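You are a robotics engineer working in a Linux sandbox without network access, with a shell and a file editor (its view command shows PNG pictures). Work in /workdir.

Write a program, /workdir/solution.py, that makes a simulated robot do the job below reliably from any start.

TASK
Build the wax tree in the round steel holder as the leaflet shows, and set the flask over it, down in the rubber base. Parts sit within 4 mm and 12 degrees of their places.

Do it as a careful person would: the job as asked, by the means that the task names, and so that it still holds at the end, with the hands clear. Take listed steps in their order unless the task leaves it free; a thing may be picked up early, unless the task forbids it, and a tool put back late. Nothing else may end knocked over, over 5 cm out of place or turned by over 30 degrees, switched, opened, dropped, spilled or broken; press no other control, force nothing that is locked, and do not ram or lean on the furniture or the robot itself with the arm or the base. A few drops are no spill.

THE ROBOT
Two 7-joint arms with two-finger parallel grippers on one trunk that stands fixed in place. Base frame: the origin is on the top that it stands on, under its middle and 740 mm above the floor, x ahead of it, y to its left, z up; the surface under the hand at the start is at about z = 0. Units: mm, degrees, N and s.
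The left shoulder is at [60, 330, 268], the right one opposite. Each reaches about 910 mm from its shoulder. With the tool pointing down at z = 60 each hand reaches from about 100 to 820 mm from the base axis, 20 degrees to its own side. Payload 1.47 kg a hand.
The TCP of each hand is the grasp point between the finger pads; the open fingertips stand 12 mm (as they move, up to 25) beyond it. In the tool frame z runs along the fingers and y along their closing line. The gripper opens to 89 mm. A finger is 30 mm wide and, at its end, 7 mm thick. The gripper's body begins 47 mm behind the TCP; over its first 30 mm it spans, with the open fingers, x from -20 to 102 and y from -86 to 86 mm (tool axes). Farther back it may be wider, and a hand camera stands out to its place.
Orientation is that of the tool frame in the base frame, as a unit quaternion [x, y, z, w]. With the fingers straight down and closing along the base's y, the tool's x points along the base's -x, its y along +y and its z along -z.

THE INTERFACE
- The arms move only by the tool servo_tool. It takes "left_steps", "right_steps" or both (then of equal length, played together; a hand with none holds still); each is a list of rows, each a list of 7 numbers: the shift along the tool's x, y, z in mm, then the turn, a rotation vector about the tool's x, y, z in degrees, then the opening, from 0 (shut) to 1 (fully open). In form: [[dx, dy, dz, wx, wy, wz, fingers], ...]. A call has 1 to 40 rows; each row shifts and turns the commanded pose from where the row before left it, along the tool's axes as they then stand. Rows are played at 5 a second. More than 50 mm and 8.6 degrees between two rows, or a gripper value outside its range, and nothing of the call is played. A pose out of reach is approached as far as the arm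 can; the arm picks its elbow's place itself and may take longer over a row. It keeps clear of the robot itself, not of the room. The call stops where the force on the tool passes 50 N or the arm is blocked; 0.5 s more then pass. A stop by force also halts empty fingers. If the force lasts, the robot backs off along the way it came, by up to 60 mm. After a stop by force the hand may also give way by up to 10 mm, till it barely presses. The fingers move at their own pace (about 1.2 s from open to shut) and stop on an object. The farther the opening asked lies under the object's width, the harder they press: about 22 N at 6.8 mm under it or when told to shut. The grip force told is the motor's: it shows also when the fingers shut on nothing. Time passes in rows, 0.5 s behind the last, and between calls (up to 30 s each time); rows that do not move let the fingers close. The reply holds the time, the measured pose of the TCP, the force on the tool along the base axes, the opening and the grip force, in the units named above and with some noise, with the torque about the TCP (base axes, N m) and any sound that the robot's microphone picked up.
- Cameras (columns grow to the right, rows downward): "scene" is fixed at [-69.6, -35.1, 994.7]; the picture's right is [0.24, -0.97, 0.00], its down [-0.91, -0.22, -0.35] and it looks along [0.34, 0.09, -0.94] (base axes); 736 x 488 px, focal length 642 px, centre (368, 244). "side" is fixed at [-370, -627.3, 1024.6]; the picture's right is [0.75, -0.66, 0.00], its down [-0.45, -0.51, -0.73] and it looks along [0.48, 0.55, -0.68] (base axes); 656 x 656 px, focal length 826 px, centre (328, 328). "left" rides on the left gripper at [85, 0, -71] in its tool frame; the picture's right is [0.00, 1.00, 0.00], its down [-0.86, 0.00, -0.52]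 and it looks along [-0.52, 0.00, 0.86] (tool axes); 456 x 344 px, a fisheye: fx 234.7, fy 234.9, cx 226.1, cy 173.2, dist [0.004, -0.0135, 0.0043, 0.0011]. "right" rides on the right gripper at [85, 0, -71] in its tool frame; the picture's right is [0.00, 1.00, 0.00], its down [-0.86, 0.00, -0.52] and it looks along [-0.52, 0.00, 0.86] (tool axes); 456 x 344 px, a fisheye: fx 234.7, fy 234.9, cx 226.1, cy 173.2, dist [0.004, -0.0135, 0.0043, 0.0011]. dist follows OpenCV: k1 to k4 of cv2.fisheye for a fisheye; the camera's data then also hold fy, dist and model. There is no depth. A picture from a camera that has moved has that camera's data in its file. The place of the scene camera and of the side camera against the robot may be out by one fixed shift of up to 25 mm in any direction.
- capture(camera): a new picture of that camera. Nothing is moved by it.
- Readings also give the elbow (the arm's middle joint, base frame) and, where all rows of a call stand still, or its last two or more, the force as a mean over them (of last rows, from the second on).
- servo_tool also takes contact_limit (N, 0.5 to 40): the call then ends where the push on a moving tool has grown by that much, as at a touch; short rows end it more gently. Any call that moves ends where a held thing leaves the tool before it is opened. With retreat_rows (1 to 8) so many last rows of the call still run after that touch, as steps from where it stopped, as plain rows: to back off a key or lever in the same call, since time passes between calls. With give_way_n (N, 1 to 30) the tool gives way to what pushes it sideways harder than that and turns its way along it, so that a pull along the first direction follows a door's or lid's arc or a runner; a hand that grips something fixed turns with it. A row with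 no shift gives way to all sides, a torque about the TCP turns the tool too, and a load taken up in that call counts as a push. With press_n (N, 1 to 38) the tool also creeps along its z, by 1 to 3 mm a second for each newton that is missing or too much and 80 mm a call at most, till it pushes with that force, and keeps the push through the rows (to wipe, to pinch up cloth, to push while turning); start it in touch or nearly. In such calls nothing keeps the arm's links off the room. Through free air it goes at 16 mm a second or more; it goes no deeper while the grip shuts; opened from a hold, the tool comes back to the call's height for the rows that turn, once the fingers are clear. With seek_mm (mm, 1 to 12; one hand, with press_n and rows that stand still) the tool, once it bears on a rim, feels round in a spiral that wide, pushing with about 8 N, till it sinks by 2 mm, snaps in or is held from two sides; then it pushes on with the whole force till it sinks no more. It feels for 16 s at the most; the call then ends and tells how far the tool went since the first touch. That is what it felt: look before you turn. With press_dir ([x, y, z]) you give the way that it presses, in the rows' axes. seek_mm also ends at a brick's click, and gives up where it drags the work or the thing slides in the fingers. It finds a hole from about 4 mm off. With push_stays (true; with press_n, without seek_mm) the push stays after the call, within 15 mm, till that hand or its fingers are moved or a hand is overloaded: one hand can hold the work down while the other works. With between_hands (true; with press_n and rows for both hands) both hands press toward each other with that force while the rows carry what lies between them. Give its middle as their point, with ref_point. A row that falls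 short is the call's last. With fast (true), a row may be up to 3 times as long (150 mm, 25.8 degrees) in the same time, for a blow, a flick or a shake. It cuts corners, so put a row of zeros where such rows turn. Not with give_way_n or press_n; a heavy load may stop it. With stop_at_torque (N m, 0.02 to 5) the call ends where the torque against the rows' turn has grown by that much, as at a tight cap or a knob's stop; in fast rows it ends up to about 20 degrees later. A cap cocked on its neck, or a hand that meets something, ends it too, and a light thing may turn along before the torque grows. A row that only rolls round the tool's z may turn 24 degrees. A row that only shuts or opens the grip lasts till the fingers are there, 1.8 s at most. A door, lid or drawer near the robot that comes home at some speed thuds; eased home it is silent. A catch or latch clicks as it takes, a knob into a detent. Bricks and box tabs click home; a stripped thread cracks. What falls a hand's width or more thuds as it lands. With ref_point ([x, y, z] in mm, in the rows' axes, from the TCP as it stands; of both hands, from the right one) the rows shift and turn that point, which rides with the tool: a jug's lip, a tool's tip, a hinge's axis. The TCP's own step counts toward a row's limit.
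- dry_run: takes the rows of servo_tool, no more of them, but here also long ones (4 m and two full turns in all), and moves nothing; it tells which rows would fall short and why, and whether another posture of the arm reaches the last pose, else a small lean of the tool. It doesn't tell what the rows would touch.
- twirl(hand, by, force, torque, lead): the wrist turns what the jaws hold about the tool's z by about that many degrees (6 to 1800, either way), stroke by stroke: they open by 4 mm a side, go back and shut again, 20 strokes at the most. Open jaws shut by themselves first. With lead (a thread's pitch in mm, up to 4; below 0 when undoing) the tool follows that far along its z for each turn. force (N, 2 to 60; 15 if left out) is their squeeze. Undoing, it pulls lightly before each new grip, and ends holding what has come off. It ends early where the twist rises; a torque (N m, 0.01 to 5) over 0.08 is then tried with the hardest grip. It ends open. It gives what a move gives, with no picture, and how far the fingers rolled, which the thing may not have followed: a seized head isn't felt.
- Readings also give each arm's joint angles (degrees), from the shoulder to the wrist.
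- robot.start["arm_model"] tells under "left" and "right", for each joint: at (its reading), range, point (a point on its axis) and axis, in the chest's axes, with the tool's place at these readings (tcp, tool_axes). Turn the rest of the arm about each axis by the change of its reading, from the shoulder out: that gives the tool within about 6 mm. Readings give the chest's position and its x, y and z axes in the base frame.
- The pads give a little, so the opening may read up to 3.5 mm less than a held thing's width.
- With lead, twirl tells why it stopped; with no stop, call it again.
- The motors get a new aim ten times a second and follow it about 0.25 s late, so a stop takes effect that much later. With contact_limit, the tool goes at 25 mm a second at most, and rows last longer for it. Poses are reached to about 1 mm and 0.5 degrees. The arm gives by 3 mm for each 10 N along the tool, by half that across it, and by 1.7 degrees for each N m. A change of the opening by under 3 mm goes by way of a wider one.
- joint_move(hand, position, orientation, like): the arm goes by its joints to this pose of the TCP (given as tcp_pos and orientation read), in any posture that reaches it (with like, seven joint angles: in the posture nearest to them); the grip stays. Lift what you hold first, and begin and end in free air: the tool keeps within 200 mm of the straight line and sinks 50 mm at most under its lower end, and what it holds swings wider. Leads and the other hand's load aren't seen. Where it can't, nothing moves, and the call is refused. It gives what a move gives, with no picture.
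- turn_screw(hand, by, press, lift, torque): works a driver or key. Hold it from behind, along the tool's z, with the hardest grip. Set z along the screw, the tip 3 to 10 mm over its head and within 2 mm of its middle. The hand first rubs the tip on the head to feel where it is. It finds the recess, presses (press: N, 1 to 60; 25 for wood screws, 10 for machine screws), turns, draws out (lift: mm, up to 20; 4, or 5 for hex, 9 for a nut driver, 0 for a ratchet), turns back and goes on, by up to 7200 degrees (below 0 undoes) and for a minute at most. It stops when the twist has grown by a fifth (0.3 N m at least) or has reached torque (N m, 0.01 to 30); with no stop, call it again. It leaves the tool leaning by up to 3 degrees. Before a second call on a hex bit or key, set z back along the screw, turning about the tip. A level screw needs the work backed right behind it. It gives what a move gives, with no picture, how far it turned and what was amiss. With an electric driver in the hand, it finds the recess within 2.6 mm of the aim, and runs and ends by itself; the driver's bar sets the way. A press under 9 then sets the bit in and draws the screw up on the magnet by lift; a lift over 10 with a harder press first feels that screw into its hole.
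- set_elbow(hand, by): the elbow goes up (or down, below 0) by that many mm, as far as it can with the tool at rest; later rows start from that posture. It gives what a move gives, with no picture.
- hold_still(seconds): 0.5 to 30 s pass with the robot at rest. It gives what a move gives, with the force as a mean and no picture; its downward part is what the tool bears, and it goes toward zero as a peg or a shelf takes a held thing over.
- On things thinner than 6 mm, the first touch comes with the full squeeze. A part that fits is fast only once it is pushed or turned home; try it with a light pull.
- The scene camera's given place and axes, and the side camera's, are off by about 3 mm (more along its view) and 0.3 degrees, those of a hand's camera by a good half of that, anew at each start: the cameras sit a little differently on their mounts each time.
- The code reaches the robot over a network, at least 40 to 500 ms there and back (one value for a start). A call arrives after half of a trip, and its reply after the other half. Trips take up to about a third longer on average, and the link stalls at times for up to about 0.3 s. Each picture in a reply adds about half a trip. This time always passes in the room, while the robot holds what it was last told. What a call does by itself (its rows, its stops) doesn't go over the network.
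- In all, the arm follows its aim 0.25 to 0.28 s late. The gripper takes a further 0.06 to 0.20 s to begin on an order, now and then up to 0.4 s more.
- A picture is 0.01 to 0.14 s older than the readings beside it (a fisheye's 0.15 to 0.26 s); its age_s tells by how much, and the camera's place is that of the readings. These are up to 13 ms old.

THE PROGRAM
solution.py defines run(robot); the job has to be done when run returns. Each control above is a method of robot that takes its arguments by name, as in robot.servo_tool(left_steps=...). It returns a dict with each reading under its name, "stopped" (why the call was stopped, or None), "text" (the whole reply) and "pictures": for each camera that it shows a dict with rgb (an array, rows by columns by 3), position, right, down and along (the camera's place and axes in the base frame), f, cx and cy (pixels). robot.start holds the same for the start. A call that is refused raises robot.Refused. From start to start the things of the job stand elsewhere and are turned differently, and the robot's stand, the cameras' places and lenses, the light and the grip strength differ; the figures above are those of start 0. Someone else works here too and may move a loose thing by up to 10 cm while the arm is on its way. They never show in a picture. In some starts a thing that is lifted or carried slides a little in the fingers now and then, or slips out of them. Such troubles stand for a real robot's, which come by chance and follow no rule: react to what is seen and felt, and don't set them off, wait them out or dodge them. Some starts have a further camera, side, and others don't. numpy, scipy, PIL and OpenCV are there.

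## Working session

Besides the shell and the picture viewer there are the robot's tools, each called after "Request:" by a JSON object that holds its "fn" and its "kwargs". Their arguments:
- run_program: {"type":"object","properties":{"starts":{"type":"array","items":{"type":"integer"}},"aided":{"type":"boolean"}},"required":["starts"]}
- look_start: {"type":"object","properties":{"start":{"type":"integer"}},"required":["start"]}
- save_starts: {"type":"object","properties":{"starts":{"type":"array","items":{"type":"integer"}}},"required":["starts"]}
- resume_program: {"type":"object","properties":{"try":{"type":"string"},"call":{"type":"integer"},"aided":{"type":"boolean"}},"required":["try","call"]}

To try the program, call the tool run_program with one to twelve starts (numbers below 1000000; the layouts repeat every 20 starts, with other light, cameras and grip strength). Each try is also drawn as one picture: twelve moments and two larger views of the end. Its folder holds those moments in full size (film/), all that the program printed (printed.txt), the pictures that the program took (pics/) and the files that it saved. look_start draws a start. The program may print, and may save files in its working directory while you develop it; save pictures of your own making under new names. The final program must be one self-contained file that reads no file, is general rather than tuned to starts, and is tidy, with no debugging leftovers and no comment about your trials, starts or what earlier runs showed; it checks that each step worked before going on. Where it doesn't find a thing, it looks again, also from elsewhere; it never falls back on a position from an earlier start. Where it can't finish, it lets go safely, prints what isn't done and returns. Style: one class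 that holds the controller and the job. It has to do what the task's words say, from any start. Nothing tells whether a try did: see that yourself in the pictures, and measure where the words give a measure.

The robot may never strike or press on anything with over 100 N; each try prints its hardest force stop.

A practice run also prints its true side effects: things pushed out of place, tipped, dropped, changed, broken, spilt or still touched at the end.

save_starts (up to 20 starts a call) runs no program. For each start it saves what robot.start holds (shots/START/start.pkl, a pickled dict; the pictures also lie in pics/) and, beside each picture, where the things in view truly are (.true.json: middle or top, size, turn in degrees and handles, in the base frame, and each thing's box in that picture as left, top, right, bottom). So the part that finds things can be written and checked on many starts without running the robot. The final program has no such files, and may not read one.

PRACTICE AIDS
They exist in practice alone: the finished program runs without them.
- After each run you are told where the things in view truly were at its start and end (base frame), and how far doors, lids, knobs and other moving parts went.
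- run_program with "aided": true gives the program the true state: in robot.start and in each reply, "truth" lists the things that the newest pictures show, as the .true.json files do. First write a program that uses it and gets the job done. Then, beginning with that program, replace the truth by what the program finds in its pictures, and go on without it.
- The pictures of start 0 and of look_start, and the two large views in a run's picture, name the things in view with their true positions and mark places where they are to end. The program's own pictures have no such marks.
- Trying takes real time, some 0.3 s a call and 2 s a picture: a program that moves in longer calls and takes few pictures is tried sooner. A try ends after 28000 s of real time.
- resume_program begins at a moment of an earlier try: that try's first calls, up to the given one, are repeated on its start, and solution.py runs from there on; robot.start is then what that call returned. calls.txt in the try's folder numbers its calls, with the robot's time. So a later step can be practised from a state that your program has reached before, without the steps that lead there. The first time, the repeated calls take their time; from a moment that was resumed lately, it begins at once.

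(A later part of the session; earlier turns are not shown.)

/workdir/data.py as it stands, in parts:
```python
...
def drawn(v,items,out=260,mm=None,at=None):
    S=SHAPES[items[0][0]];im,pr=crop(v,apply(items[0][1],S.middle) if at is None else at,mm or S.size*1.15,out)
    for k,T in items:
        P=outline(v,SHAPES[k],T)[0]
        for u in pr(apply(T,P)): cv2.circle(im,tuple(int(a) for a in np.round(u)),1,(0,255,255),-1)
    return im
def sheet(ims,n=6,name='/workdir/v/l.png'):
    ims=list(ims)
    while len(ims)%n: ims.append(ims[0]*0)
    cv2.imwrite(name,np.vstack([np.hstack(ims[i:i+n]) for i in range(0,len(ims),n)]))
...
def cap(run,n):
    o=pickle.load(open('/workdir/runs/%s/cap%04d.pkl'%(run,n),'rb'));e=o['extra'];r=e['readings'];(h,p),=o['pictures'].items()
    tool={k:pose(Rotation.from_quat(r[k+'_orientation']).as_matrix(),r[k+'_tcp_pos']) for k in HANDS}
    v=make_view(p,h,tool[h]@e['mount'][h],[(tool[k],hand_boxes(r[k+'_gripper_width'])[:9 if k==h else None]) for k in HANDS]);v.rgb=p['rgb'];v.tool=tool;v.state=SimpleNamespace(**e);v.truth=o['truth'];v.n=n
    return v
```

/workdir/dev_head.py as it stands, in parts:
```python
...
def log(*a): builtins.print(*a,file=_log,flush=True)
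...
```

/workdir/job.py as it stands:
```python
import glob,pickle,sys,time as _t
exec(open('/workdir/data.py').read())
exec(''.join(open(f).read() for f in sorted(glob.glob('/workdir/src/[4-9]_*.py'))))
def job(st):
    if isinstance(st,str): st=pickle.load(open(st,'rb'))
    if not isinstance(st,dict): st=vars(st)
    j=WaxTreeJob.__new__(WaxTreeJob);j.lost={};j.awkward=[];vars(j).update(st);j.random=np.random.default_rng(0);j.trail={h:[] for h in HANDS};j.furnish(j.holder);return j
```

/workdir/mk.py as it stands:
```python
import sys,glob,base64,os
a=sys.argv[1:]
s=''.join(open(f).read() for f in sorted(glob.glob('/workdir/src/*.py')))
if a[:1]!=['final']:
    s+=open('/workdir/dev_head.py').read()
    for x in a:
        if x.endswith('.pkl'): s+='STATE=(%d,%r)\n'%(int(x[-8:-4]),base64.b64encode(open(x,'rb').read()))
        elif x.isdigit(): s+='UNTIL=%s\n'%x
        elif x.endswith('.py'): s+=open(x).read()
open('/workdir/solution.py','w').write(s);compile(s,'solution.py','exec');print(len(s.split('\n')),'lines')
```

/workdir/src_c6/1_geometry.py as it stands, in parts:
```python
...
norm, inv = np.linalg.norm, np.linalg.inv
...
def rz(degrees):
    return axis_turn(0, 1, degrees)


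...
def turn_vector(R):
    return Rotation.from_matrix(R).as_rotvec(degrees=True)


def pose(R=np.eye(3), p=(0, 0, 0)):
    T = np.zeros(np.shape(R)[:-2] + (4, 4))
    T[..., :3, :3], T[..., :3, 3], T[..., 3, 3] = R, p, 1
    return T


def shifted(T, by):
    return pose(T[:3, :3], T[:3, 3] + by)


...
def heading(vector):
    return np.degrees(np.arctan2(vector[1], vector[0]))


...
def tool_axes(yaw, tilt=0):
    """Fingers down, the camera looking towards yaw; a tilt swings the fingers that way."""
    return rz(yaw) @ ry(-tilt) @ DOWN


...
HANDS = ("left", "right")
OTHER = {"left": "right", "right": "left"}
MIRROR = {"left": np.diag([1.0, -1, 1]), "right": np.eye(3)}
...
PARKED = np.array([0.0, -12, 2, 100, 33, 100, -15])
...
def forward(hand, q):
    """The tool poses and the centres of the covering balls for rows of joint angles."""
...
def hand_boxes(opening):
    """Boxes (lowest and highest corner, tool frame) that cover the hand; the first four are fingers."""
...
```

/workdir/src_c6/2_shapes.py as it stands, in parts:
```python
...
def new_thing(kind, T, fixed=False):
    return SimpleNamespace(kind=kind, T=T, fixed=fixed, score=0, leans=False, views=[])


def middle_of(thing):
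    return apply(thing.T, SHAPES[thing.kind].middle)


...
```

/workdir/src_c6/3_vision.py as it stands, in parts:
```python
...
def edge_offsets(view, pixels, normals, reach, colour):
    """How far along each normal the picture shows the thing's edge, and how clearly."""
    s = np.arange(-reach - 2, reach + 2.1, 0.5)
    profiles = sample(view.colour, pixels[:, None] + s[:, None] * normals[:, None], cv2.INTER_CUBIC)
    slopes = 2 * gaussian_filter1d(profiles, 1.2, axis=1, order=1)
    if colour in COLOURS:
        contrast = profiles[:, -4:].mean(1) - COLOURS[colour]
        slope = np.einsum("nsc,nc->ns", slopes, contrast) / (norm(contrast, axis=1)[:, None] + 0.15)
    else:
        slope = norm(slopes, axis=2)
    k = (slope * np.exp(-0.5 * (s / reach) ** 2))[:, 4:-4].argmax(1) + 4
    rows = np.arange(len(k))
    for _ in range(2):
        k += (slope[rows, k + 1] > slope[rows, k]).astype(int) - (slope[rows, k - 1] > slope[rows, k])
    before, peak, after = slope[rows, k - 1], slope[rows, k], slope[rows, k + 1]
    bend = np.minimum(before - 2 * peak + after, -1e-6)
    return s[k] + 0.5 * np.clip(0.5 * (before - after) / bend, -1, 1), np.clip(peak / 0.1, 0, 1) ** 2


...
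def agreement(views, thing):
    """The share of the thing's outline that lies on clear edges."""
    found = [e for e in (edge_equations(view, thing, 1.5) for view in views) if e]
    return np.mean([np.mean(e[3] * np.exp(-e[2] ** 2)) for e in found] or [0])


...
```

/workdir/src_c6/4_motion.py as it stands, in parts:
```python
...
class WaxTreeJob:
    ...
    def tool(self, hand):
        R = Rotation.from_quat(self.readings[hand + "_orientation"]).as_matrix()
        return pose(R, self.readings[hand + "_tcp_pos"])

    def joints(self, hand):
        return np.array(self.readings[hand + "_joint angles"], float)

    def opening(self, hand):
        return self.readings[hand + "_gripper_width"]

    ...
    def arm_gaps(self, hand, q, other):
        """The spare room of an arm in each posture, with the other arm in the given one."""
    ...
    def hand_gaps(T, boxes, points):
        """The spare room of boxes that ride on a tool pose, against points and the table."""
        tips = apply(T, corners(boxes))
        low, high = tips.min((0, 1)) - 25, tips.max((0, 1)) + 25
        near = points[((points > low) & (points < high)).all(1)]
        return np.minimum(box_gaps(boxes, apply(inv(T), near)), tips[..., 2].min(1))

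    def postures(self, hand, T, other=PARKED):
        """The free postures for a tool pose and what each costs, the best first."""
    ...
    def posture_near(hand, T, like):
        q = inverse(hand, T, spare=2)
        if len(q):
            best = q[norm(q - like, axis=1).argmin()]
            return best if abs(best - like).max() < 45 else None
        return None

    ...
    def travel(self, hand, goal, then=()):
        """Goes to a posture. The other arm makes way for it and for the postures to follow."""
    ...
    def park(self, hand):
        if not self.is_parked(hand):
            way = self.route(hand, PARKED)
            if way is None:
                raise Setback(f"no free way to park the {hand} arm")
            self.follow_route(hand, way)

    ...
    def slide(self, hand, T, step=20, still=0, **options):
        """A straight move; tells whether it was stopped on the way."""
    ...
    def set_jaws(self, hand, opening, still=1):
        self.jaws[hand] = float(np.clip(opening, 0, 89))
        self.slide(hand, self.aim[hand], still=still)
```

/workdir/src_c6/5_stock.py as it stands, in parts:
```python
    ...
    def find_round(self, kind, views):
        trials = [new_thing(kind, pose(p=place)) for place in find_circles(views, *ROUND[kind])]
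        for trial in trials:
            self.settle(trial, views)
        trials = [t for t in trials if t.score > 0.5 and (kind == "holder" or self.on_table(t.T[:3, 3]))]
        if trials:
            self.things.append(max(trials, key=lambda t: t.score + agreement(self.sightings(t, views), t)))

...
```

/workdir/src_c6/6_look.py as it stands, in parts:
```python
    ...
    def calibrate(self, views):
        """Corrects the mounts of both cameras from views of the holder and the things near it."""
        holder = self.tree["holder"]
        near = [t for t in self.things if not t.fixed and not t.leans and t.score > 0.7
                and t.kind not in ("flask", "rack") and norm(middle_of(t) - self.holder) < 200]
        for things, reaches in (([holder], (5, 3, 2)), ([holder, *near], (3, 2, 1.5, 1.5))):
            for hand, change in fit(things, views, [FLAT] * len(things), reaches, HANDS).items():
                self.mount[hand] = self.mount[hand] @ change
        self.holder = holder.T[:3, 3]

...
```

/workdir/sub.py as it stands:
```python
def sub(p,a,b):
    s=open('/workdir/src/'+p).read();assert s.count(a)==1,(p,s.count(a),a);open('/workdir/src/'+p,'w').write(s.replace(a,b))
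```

```bash
cd /workdir && cat > t32.py <<'E'
exec(open('/workdir/job.py').read())
import re,copy
def calib_set(run):
    L=open('runs/%s/log.txt'%run).read().split('CALIB')[0]
    ns=[int(x) for x in re.findall(r'#(\d+) capture',L)]
    V=[cap(run,n) for n in ns]
    k=[i for i,v in enumerate(V) if v.state.floor==60][0]
    return V[:k],V[k:]
if __name__=='__main__':
  for run in sys.argv[1:]:
    far,close=calib_set(run);st=close[-1].state;j=job(st)
    m0=dict(j.mount);print(run,len(close),'holder before',j.holder,heading(j.tree['holder'].T[:,0]))
    print('  near',[(t.kind,middle_of(t).round(0)) for t in j.things if not t.fixed and not t.leans and t.score > 0.7 and t.kind not in ("flask", "rack") and norm(middle_of(t) - j.holder) < 200])
    j.calibrate(close)
    print('  ',j.holder,[(h,(inv(m0[h])@j.mount[h])[:3,3].round(1),turn_vector((inv(m0[h])@j.mount[h])[:3,:3]).round(2)) for h in HANDS],'agree %.2f'%agreement(close,j.tree['holder']))
    sheet([drawn(v,[('holder',j.tree['holder'].T)],out=330) for v in close],5)
E
OMP_NUM_THREADS=1 python t32.py 019_start0 019_start4 019_start6 019_start11 019_start5
```

```text
019_start0 10 holder before [336.99 -68.98  -0.  ] 0.08292832925579492
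  near [('runner', array([458., -31.,   6.])), ('short trunk', array([213., -45.,  13.])), ('long trunk', array([ 254., -148.,   22.])), ('heart', array([320., -87.,  26.])), ('band', array([216.,  67.,  33.])), ('signet', array([379., -59.,   8.])), ('signet', array([302.,  68.,   4.]))]
   [337.06 -69.99   0.02] [('left', array([1.2, 0.4, 0.8]), array([-0.46,  0.08, -0.1 ])), ('right', array([ 0. , -2. , -2.1]), array([-0.42,  0.06, -0.02]))] agree 0.81
019_start4 10 holder before [239.25 -68.18   0.  ] -0.1071730445810911
  near [('long trunk', array([ 404., -147.,   22.])), ('short trunk', array([368.,  66.,  14.])), ('runner', array([ 186., -251.,    6.])), ('runner', array([ 339., -101.,    6.])), ('heart', array([365.,  20.,  22.])), ('band', array([170.,  97.,  33.])), ('band', array([158.,  60.,  33.])), ('band', array([146.,  22.,  33.])), ('band', array([133., -16.,  33.])), ('signet', array([  97., -107.,    4.]))]
   [237.1  -69.85   0.01] [('left', array([-1. ,  0.3,  0.7]), array([-0.2 ,  0.13,  0.24])), ('right', array([0.3, 2.5, 2.8]), array([-0.07,  0.24,  0.14]))] agree 0.81
019_start6 10 holder before [288.99 -21.12   0.  ] -0.40122177541855475
  near [('runner', array([409., -39.,   6.])), ('long trunk', array([280., -25.,  27.])), ('heart', array([380.,  38.,  22.])), ('band', array([255., 150.,  33.])), ('band', array([255., 110.,  33.])), ('signet', array([ 267., -197.,    4.])), ('signet', array([177.,  14.,   4.])), ('signet', array([104.,   8.,   4.]))]
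   [287.01 -20.     0.01] [('left', array([ 2.6,  4.3, -2.3]), array([ 0.69, -0.68, -0.45])), ('right', array([-1.1, -0.1,  1.7]), array([-0.38,  0.03, -0.19]))] agree 0.58
019_start11 10 holder before [287.58 -21.01   0.  ] -0.13786230061877947
  near [('base', array([ 350., -177.,   10.])), ('runner', array([403., -55.,   6.])), ('short trunk', array([289.,  10.,  17.])), ('band', array([252., 104.,  33.])), ('band', array([252., 144.,  33.])), ('signet', array([ 143., -158.,    4.])), ('signet', array([104., -40.,   4.])), ('signet', array([290., 112.,   4.])), ('signet', array([281., -39.,   8.]))]
   [286.97 -20.21   0.01] [('left', array([-1.5, -1.9,  4.8]), array([-0.13,  0.19, -0.26])), ('right', array([-1.2, -0.6,  0.9]), array([-0.19,  0.09, -0.02]))] agree 0.85
019_start5 10 holder before [240.95 -68.13  -0.  ] -0.06964522198402123
  near [('runner', array([ 174., -188.,    6.])), ('runner', array([ 95., -89.,   6.])), ('long trunk', array([  92., -182.,   23.])), ('heart', array([ 360., -149.,   22.])), ('band', array([215., 109.,  33.])), ('band', array([214.,  68.,  33.])), ('signet', array([392., -96.,   4.])), ('signet', array([237., -45.,   8.])), ('signet', array([74., 22.,  4.]))]
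   [240.12 -69.49  -0.  ] [('left', array([ 0.7,  1.5, -5.1]), array([ 0.18, -0.11,  0.36])), ('right', array([ 1.1,  3.9, -3.2]), array([-0.26,  0.1 ,  0.13]))] agree 0.47
```

View /workdir/v/l.png

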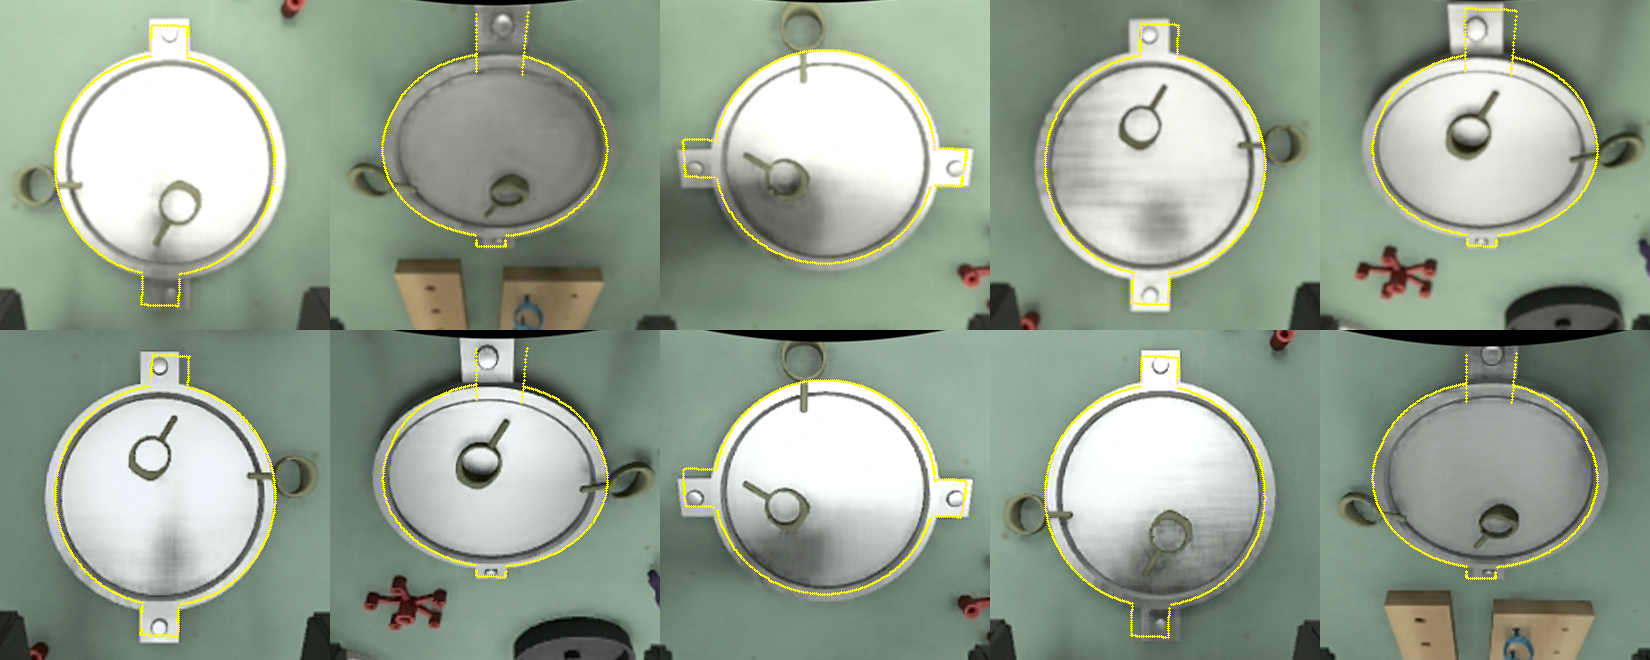

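```bash
cd /workdir && python - <<'E'
from sub import sub
sub('src/3_vision.py','''    else:
        slope = norm(slopes, axis=2)
''','''    elif colour == "steel" and reach >= 3:
        # Bare metal has many edges of light; only its border with the mat is one of hue.
        green = np.log(profiles.clip(0.05)) @ [-0.5, 1, -0.5]
        slope = 4 * gaussian_filter1d(green, 1.6, axis=1, order=1)
    else:
        slope = norm(slopes, axis=2)
''')
sub('src/6_look.py','''(([holder], (5, 3, 2)), ([holder, *near], (3, 2, 1.5, 1.5)))''','''(([holder], (9, 6, 4, 3, 2)), ([holder, *near], (3, 2, 1.5, 1.5)))''')
E
cat > t33.py <<'E'
exec(open('/workdir/t32.py').read().split("if __name__")[0])
ims=[]
for run in sys.argv[1:]:
    far,close=calib_set(run);st=close[-1].state;j=job(st)
    h=j.tree['holder'];old=h.T[:2,3].copy()
    k=new_thing('holder',None);j2=job(close[-1].state.__class__(**{**vars(st),'things':[]}));j2.find_round('holder',far[:2]);h.T=j2.things[0].T if j2.things else h.T
    b=h.T[:2,3].copy();m0=dict(j.mount)
    j.calibrate(close)
    print(run[4:],old.round(1),b.round(1),j.holder[:2].round(1),*[np.r_[(inv(m0[h])@j.mount[h])[:3,3].round(1),turn_vector((inv(m0[h])@j.mount[h])[:3,:3]).round(2)] for h in HANDS],'agree',np.round([agreement([v for v in close if v.hand==hh],j.tree['holder']) for hh in HANDS],2))
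    ims+=[drawn(v,[('holder',j.tree['holder'].T)],out=330) for v in close]
sheet(ims[-10:],5)
E
OMP_NUM_THREADS=1 python t33.py 019_start{0,2,3,4,7,8,9,10,11,12,5,6}
```

```text
start0 [337. -69.] [337. -69.] [337.1 -70. ] [ 1.2   0.4   0.8  -0.46  0.08 -0.1 ] [ 0.   -2.   -2.1  -0.42  0.06 -0.02] agree [0.79 0.83]
start2 [336.9 -66.7] [336.9 -66.7] [337.1 -69.9] [ 2.3  -0.2   0.7  -0.21  0.17  0.21] [ 2.3  -0.1  -0.7  -0.08  0.1  -0.05] agree [0.83 0.8 ]
start3 [338.9 -72.3] [338.9 -72.3] [337.1 -70. ] [-0.1   0.3   0.1  -0.33  0.08  0.34] [-1.7   0.8  -0.7  -0.21 -0.21  0.06] agree [0.77 0.85]
start4 [239.3 -68.2] [239.3 -68.2] [237.1 -69.9] [-1.    0.3   0.7  -0.2   0.13  0.24] [ 0.3   2.5   2.8  -0.07  0.24  0.14] agree [0.82 0.81]
start7 [337.  -21.1] [337.  -21.1] [337. -20.] [ 0.9  -2.4   1.2  -0.23 -0.02  0.03] [-0.9  -1.8   1.9  -0.38 -0.21  0.06] agree [0.81 0.79]
start8 [336.   31.1] [336.   31.1] [336.9  30. ] [ 0.5  -1.2   0.1   0.01  0.05  0.01] [ 0.9  -1.7  -0.9  -0.13  0.02  0.13] agree [0.85 0.83]
start9 [337.9 -19. ] [337.9 -19. ] [337.  -19.9] [ 1.2  -0.6   1.   -0.29 -0.32  0.02] [ 1.2  -1.   -0.2  -0.42 -0.2   0.19] agree [0.83 0.82]
start10 [334.6  31. ] [334.6  31. ] [337.   30.1] [ 0.9  -1.8   0.7  -0.15 -0.02 -0.04] [ 0.4  -1.2  -1.7   0.07  0.1   0.07] agree [0.82 0.82]
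start11 [287.6 -21. ] [287.6 -21. ] [287.  -20.2] [-1.5  -1.9   4.8  -0.13  0.19 -0.26] [-1.2  -0.6   0.9  -0.19  0.09 -0.02] agree [0.85 0.84]
start12 [335.8  32.4] [335.8  32.4] [336.   33.3] [ 0.3   0.3  -4.6  -0.31  0.4   0.21] [ 0.7  -0.4  -3.6  -0.15 -0.03  0.1 ] agree [0.42 0.37]
start5 [241.  -68.1] [241.  -68.1] [240.1 -69.5] [ 0.7   1.5  -5.1   0.18 -0.11  0.36] [ 1.1   3.9  -3.2  -0.26  0.1   0.13] agree [0.44 0.5 ]
start6 [289.  -21.1] [289.  -21.1] [287. -20.] [ 2.6   4.3  -2.3   0.69 -0.68 -0.45] [-1.1  -0.1   1.7  -0.38  0.03 -0.19] agree [0.39 0.78]Traceback (most recent call last):
  File "<stdin>", line 2, in <module>
  File "/workdir/sub.py", line 2, in sub
    s=open('/workdir/src/'+p).read();assert s.count(a)==1,(p,s.count(a),a);open('/workdir/src/'+p,'w').write(s.replace(a,b))
      ~~~~^^^^^^^^^^^^^^^^^^^
FileNotFoundError: [Errno 2] No such file or directory: '/workdir/src/src/3_vision.py'
```

View /workdir/v/l.png

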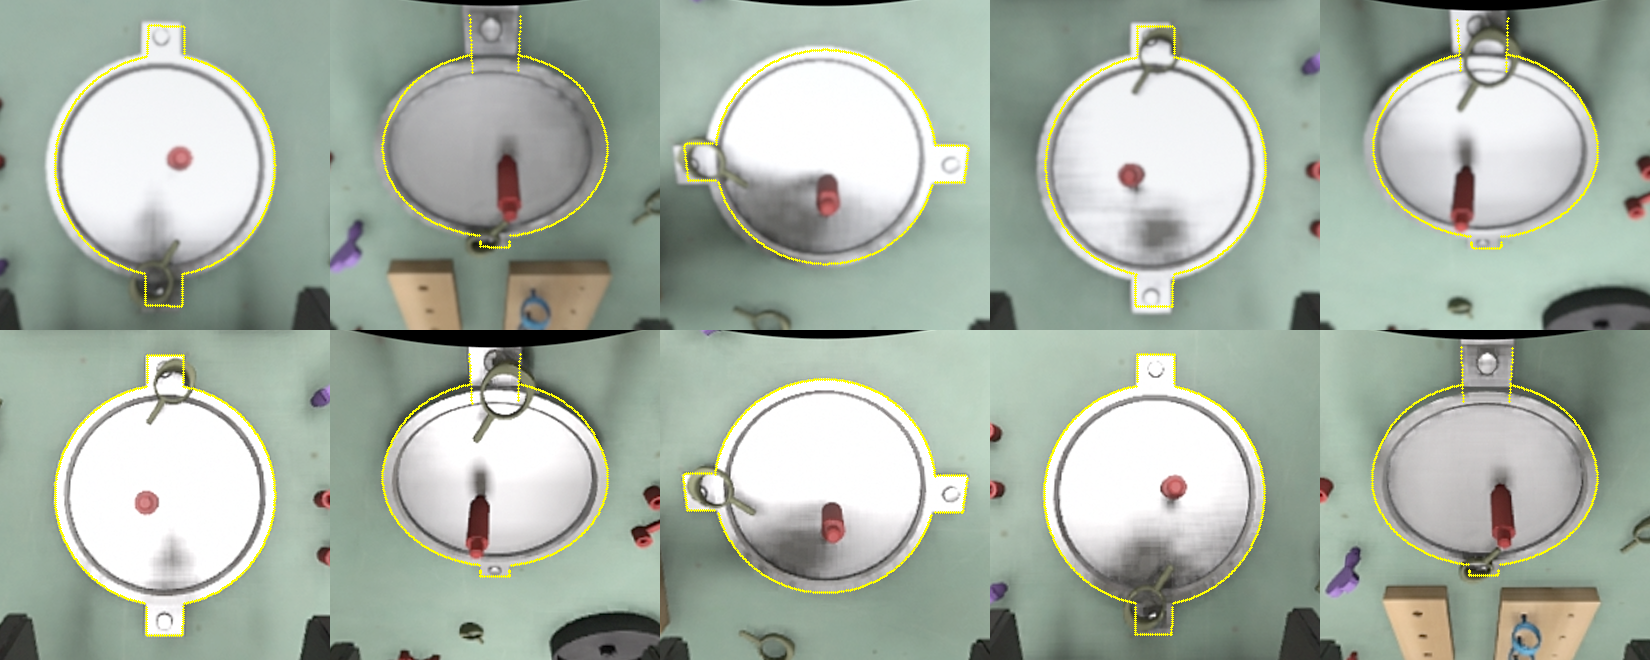

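```bash
cd /workdir && python - <<'E'
from sub import sub
sub('3_vision.py','''    else:
        slope = norm(slopes, axis=2)
''','''    elif colour == "steel" and reach >= 3:
        # Bare metal has many edges of light; only its border with the mat is one of hue.
        green = np.log(profiles.clip(0.05)) @ [-0.5, 1, -0.5]
        slope = 4 * gaussian_filter1d(green, 1.6, axis=1, order=1)
    else:
        slope = norm(slopes, axis=2)
''')
sub('6_look.py','''(([holder], (5, 3, 2)), ([holder, *near], (3, 2, 1.5, 1.5)))''','''(([holder], (9, 6, 4, 3, 2)), ([holder, *near], (2.5, 2, 1.5, 1.5)))''')
E
OMP_NUM_THREADS=1 python t33.py 019_start{0,2,3,4,7,8,9,10,11,12,5,6}
```

```text
start0 [337. -69.] [337. -69.] [337.1 -70. ] [ 1.2   0.5   0.8  -0.44  0.08 -0.1 ] [ 0.   -1.9  -2.1  -0.4   0.06 -0.03] agree [0.79 0.83]
start2 [336.9 -66.7] [336.9 -66.7] [337.1 -69.9] [ 2.3  -0.2   0.7  -0.2   0.17  0.2 ] [ 2.3  -0.1  -0.7  -0.09  0.12 -0.05] agree [0.83 0.8 ]
start3 [338.9 -72.3] [338.9 -72.3] [337.1 -70. ] [-0.1   0.3   0.1  -0.32  0.08  0.33] [-1.7   0.8  -0.7  -0.21 -0.2   0.06] agree [0.77 0.85]
start4 [239.3 -68.2] [239.2 -68.2] [237.1 -69.9] [-1.    0.3   0.7  -0.2   0.13  0.25] [ 0.3   2.5   2.8  -0.07  0.24  0.15] agree [0.82 0.81]
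start7 [337.  -21.1] [337.  -21.1] [337. -20.] [ 0.9  -2.4   1.2  -0.23 -0.02  0.03] [-0.9  -1.8   1.9  -0.39 -0.21  0.05] agree [0.81 0.79]
start8 [336.   31.1] [336.   31.1] [336.9  30. ] [ 0.5  -1.2   0.1   0.01  0.04  0.01] [ 0.9  -1.7  -0.9  -0.13  0.02  0.13] agree [0.85 0.83]
start9 [337.9 -19. ] [337.9 -19. ] [337.  -19.9] [ 1.2  -0.6   1.   -0.29 -0.32  0.02] [ 1.2  -1.   -0.2  -0.41 -0.2   0.19] agree [0.83 0.82]
start10 [334.6  31. ] [334.6  31. ] [337.   30.1] [ 0.9  -1.8   0.7  -0.15 -0.03 -0.04] [ 0.4  -1.2  -1.7   0.07  0.11  0.08] agree [0.82 0.82]
start11 [287.6 -21. ] [287.6 -21. ] [287.  -20.2] [-1.5  -1.9   4.8  -0.13  0.19 -0.26] [-1.2  -0.5   0.9  -0.19  0.09 -0.02] agree [0.85 0.84]
start12 [335.8  32.4] [335.8  32.6] [337.   30.1] [ 0.5  -1.1   2.5  -0.25  0.39  0.09] [ 0.9  -2.    3.7  -0.12 -0.04  0.03] agree [0.84 0.81]
start5 [241.  -68.1] [241.  -68.1] [237.1 -69.9] [ 0.8  -1.1   1.9  -0.09 -0.12  0.29] [ 1.    1.4   3.6  -0.48  0.12  0.08] agree [0.79 0.84]
start6 [289.  -21.1] [289.  -21.1] [287.  -19.9] [ 2.   -0.8   3.1  -0.19  0.12  0.1 ] [-1.1  -0.1   2.   -0.36  0.06 -0.24] agree [0.75 0.79]
```

```bash
cd /workdir && cat > ex30.py <<'E'
def _work(j):
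    rng=np.random.default_rng(1);R=[];j.floor=50
    for h in HANDS: j.set_jaws(h,50)
    def attempt(h,b):
        a=j.joints(h);T=forward(h,b)[0][0];o=j.joints(OTHER[h])
        try:
            j.readings=j.robot.joint_move(hand=h,position=T[:3,3].tolist(),like=b.tolist(),orientation=Rotation.from_matrix(T[:3,:3]).as_quat().tolist())
            j.aim[h]=j.tool(h);R.append((h,a,b,j.joints(h),o,j.readings['stopped'],j.opening(h)));return True
        except j.robot.Refused: R.append((h,a,b,None,o,None,j.opening(h)));return False
    for h in HANDS:
        j.park(OTHER[h]);n=0
        while n<45:
            r,a=rng.uniform(95,175),rng.uniform(0,360);p=np.array([60,330*MIRROR[h][1,1]*-1,rng.uniform(85,110)])+r*rz(a)@X
            if p[0]<-20 or abs(p[1])>400: continue
            T=pose(tool_axes(rng.uniform(0,360),rng.choice([0,0,22,-22,38,-38,45,-45,55,-55])),p)
            q,c=j.postures(h,T)
            if not len(q) or c[0]>200: continue
            b=q[0]
            if j.hand_gaps(T,hand_boxes(50),j.room).min()<10: continue
            T0=shifted(T,70*rz(a)@X+60*Z);q0=j.posture_near(h,T0,b)
            if q0 is None or j.arm_gaps(h,q0,PARKED)[0]<20: continue
            n+=1
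            try:
                j.travel(h,q0)
            except Setback as e: log('skip',e);continue
            lo,hi=0,1
            if attempt(h,b): log('OK');continue
            for _ in range(3):
                m=(lo+hi)/2
                if attempt(h,q0+(b-q0)*m): lo=m
                else: hi=m
            rows=j.rows(h,j.tool(h),T,10);j.aim[h]=j.tool(h)
            d=j.robot._r.dry_run(**{h+'_steps':rows})['text'];log('DRY',lo,d[:400].replace('\n',' | '))
            back=j.tool(h)
            j.slide(h,T,step=10,contact_limit=5);log('SERVO miss',norm(j.tool(h)[:3,3]-p).round(1),j.joints(h),b,j.readings['text'][:200].replace('\n',' | '))
            R.append(('servo',h,j.joints(h),norm(j.tool(h)[:3,3]-p),d))
            j.slide(h,back,step=20)
            pickle.dump(R,open('R.pkl','wb'))
    pickle.dump(R,open('R.pkl','wb'))
WaxTreeJob.work=_work
E
python mk.py runs/019_start0/state0075.pkl ex30.py
```

```text
2013 lines
```

Request:
{"fn": "resume_program", "kwargs": {"try": "019_start0", "call": 75, "aided": true}}

```text
start 0: the program ran to its end; ended at 939 s after 394 calls; force stops 0; side effects: none; picture: runs/020_start0/film.png
truly, at the start (base frame, mm): rubber sprue base middle [404.0, -260.0, 10.0], turned -164.0 degrees; short wax trunk middle [214.0, -45.0, 14.0], turned -148.0 degrees; wax runner middle [462.0, -31.0, 9.0], turned 81.0 degrees; green signet pattern middle [168.0, 325.0, 4.0], turned 110.0 degrees; green signet pattern middle [354.0, 339.0, 4.0], turned -20.0 degrees; green signet pattern middle [322.0, 253.0, 4.0], turned 27.0 degrees; green signet pattern middle [377.0, -53.0, 8.0], turned 16.0 degrees; green signet pattern middle [302.0, 71.0, 4.0], turned -19.0 degrees; long wax trunk middle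 [255.0, -149.0, 23.0], turned -2.0 degrees; wax runner middle [273.0, -306.0, 9.0], turned 119.0 degrees; blue band pattern middle [231.0, 224.0, 25.0], turned -6.0 degrees; blue band pattern middle [227.0, 185.0, 25.0], turned -6.0 degrees; blue band pattern middle [223.0, 145.0, 25.0], turned -6.0 degrees; blue band pattern middle [218.0, 105.0, 25.0], turned -6.0 degrees; blue band pattern middle [214.0, 65.0, 25.0], turned -6.0 degrees; purple heart pattern middle [320.0, -87.0, 22.0], turned 112.0 degrees
truly, at the end (base frame, mm): rubber sprue base middle [404.0, -260.0, 10.0], turned -164.0 degrees; short wax trunk middle [214.0, -45.0, 14.0], turned -148.0 degrees; wax runner middle [462.0, -31.0, 9.0], turned 81.0 degrees; green signet pattern middle [168.0, 325.0, 4.0], turned 110.0 degrees; green signet pattern middle [354.0, 339.0, 4.0], turned -20.0 degrees; green signet pattern middle [322.0, 253.0, 4.0], turned 27.0 degrees; green signet pattern middle [377.0, -53.0, 8.0], turned 16.0 degrees; green signet pattern middle [302.0, 71.0, 4.0], turned -19.0 degrees; long wax trunk middle [255.0, -149.0, 23.0], turned -2.0 degrees; wax runner middle [273.0, -306.0, 9.0], turned 119.0 degrees; blue band pattern middle [231.0, 224.0, 25.0], turned -6.0 degrees; blue band pattern middle [227.0, 185.0, 25.0], turned -6.0 degrees; blue band pattern middle [223.0, 145.0, 25.0], turned -6.0 degrees; blue band pattern middle [218.0, 105.0, 25.0], turned -6.0 degrees; blue band pattern middle [214.0, 65.0, 25.0], turned -6.0 degrees; purple heart pattern middle [320.0, -87.0, 22.0], turned 112.0 degrees
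```

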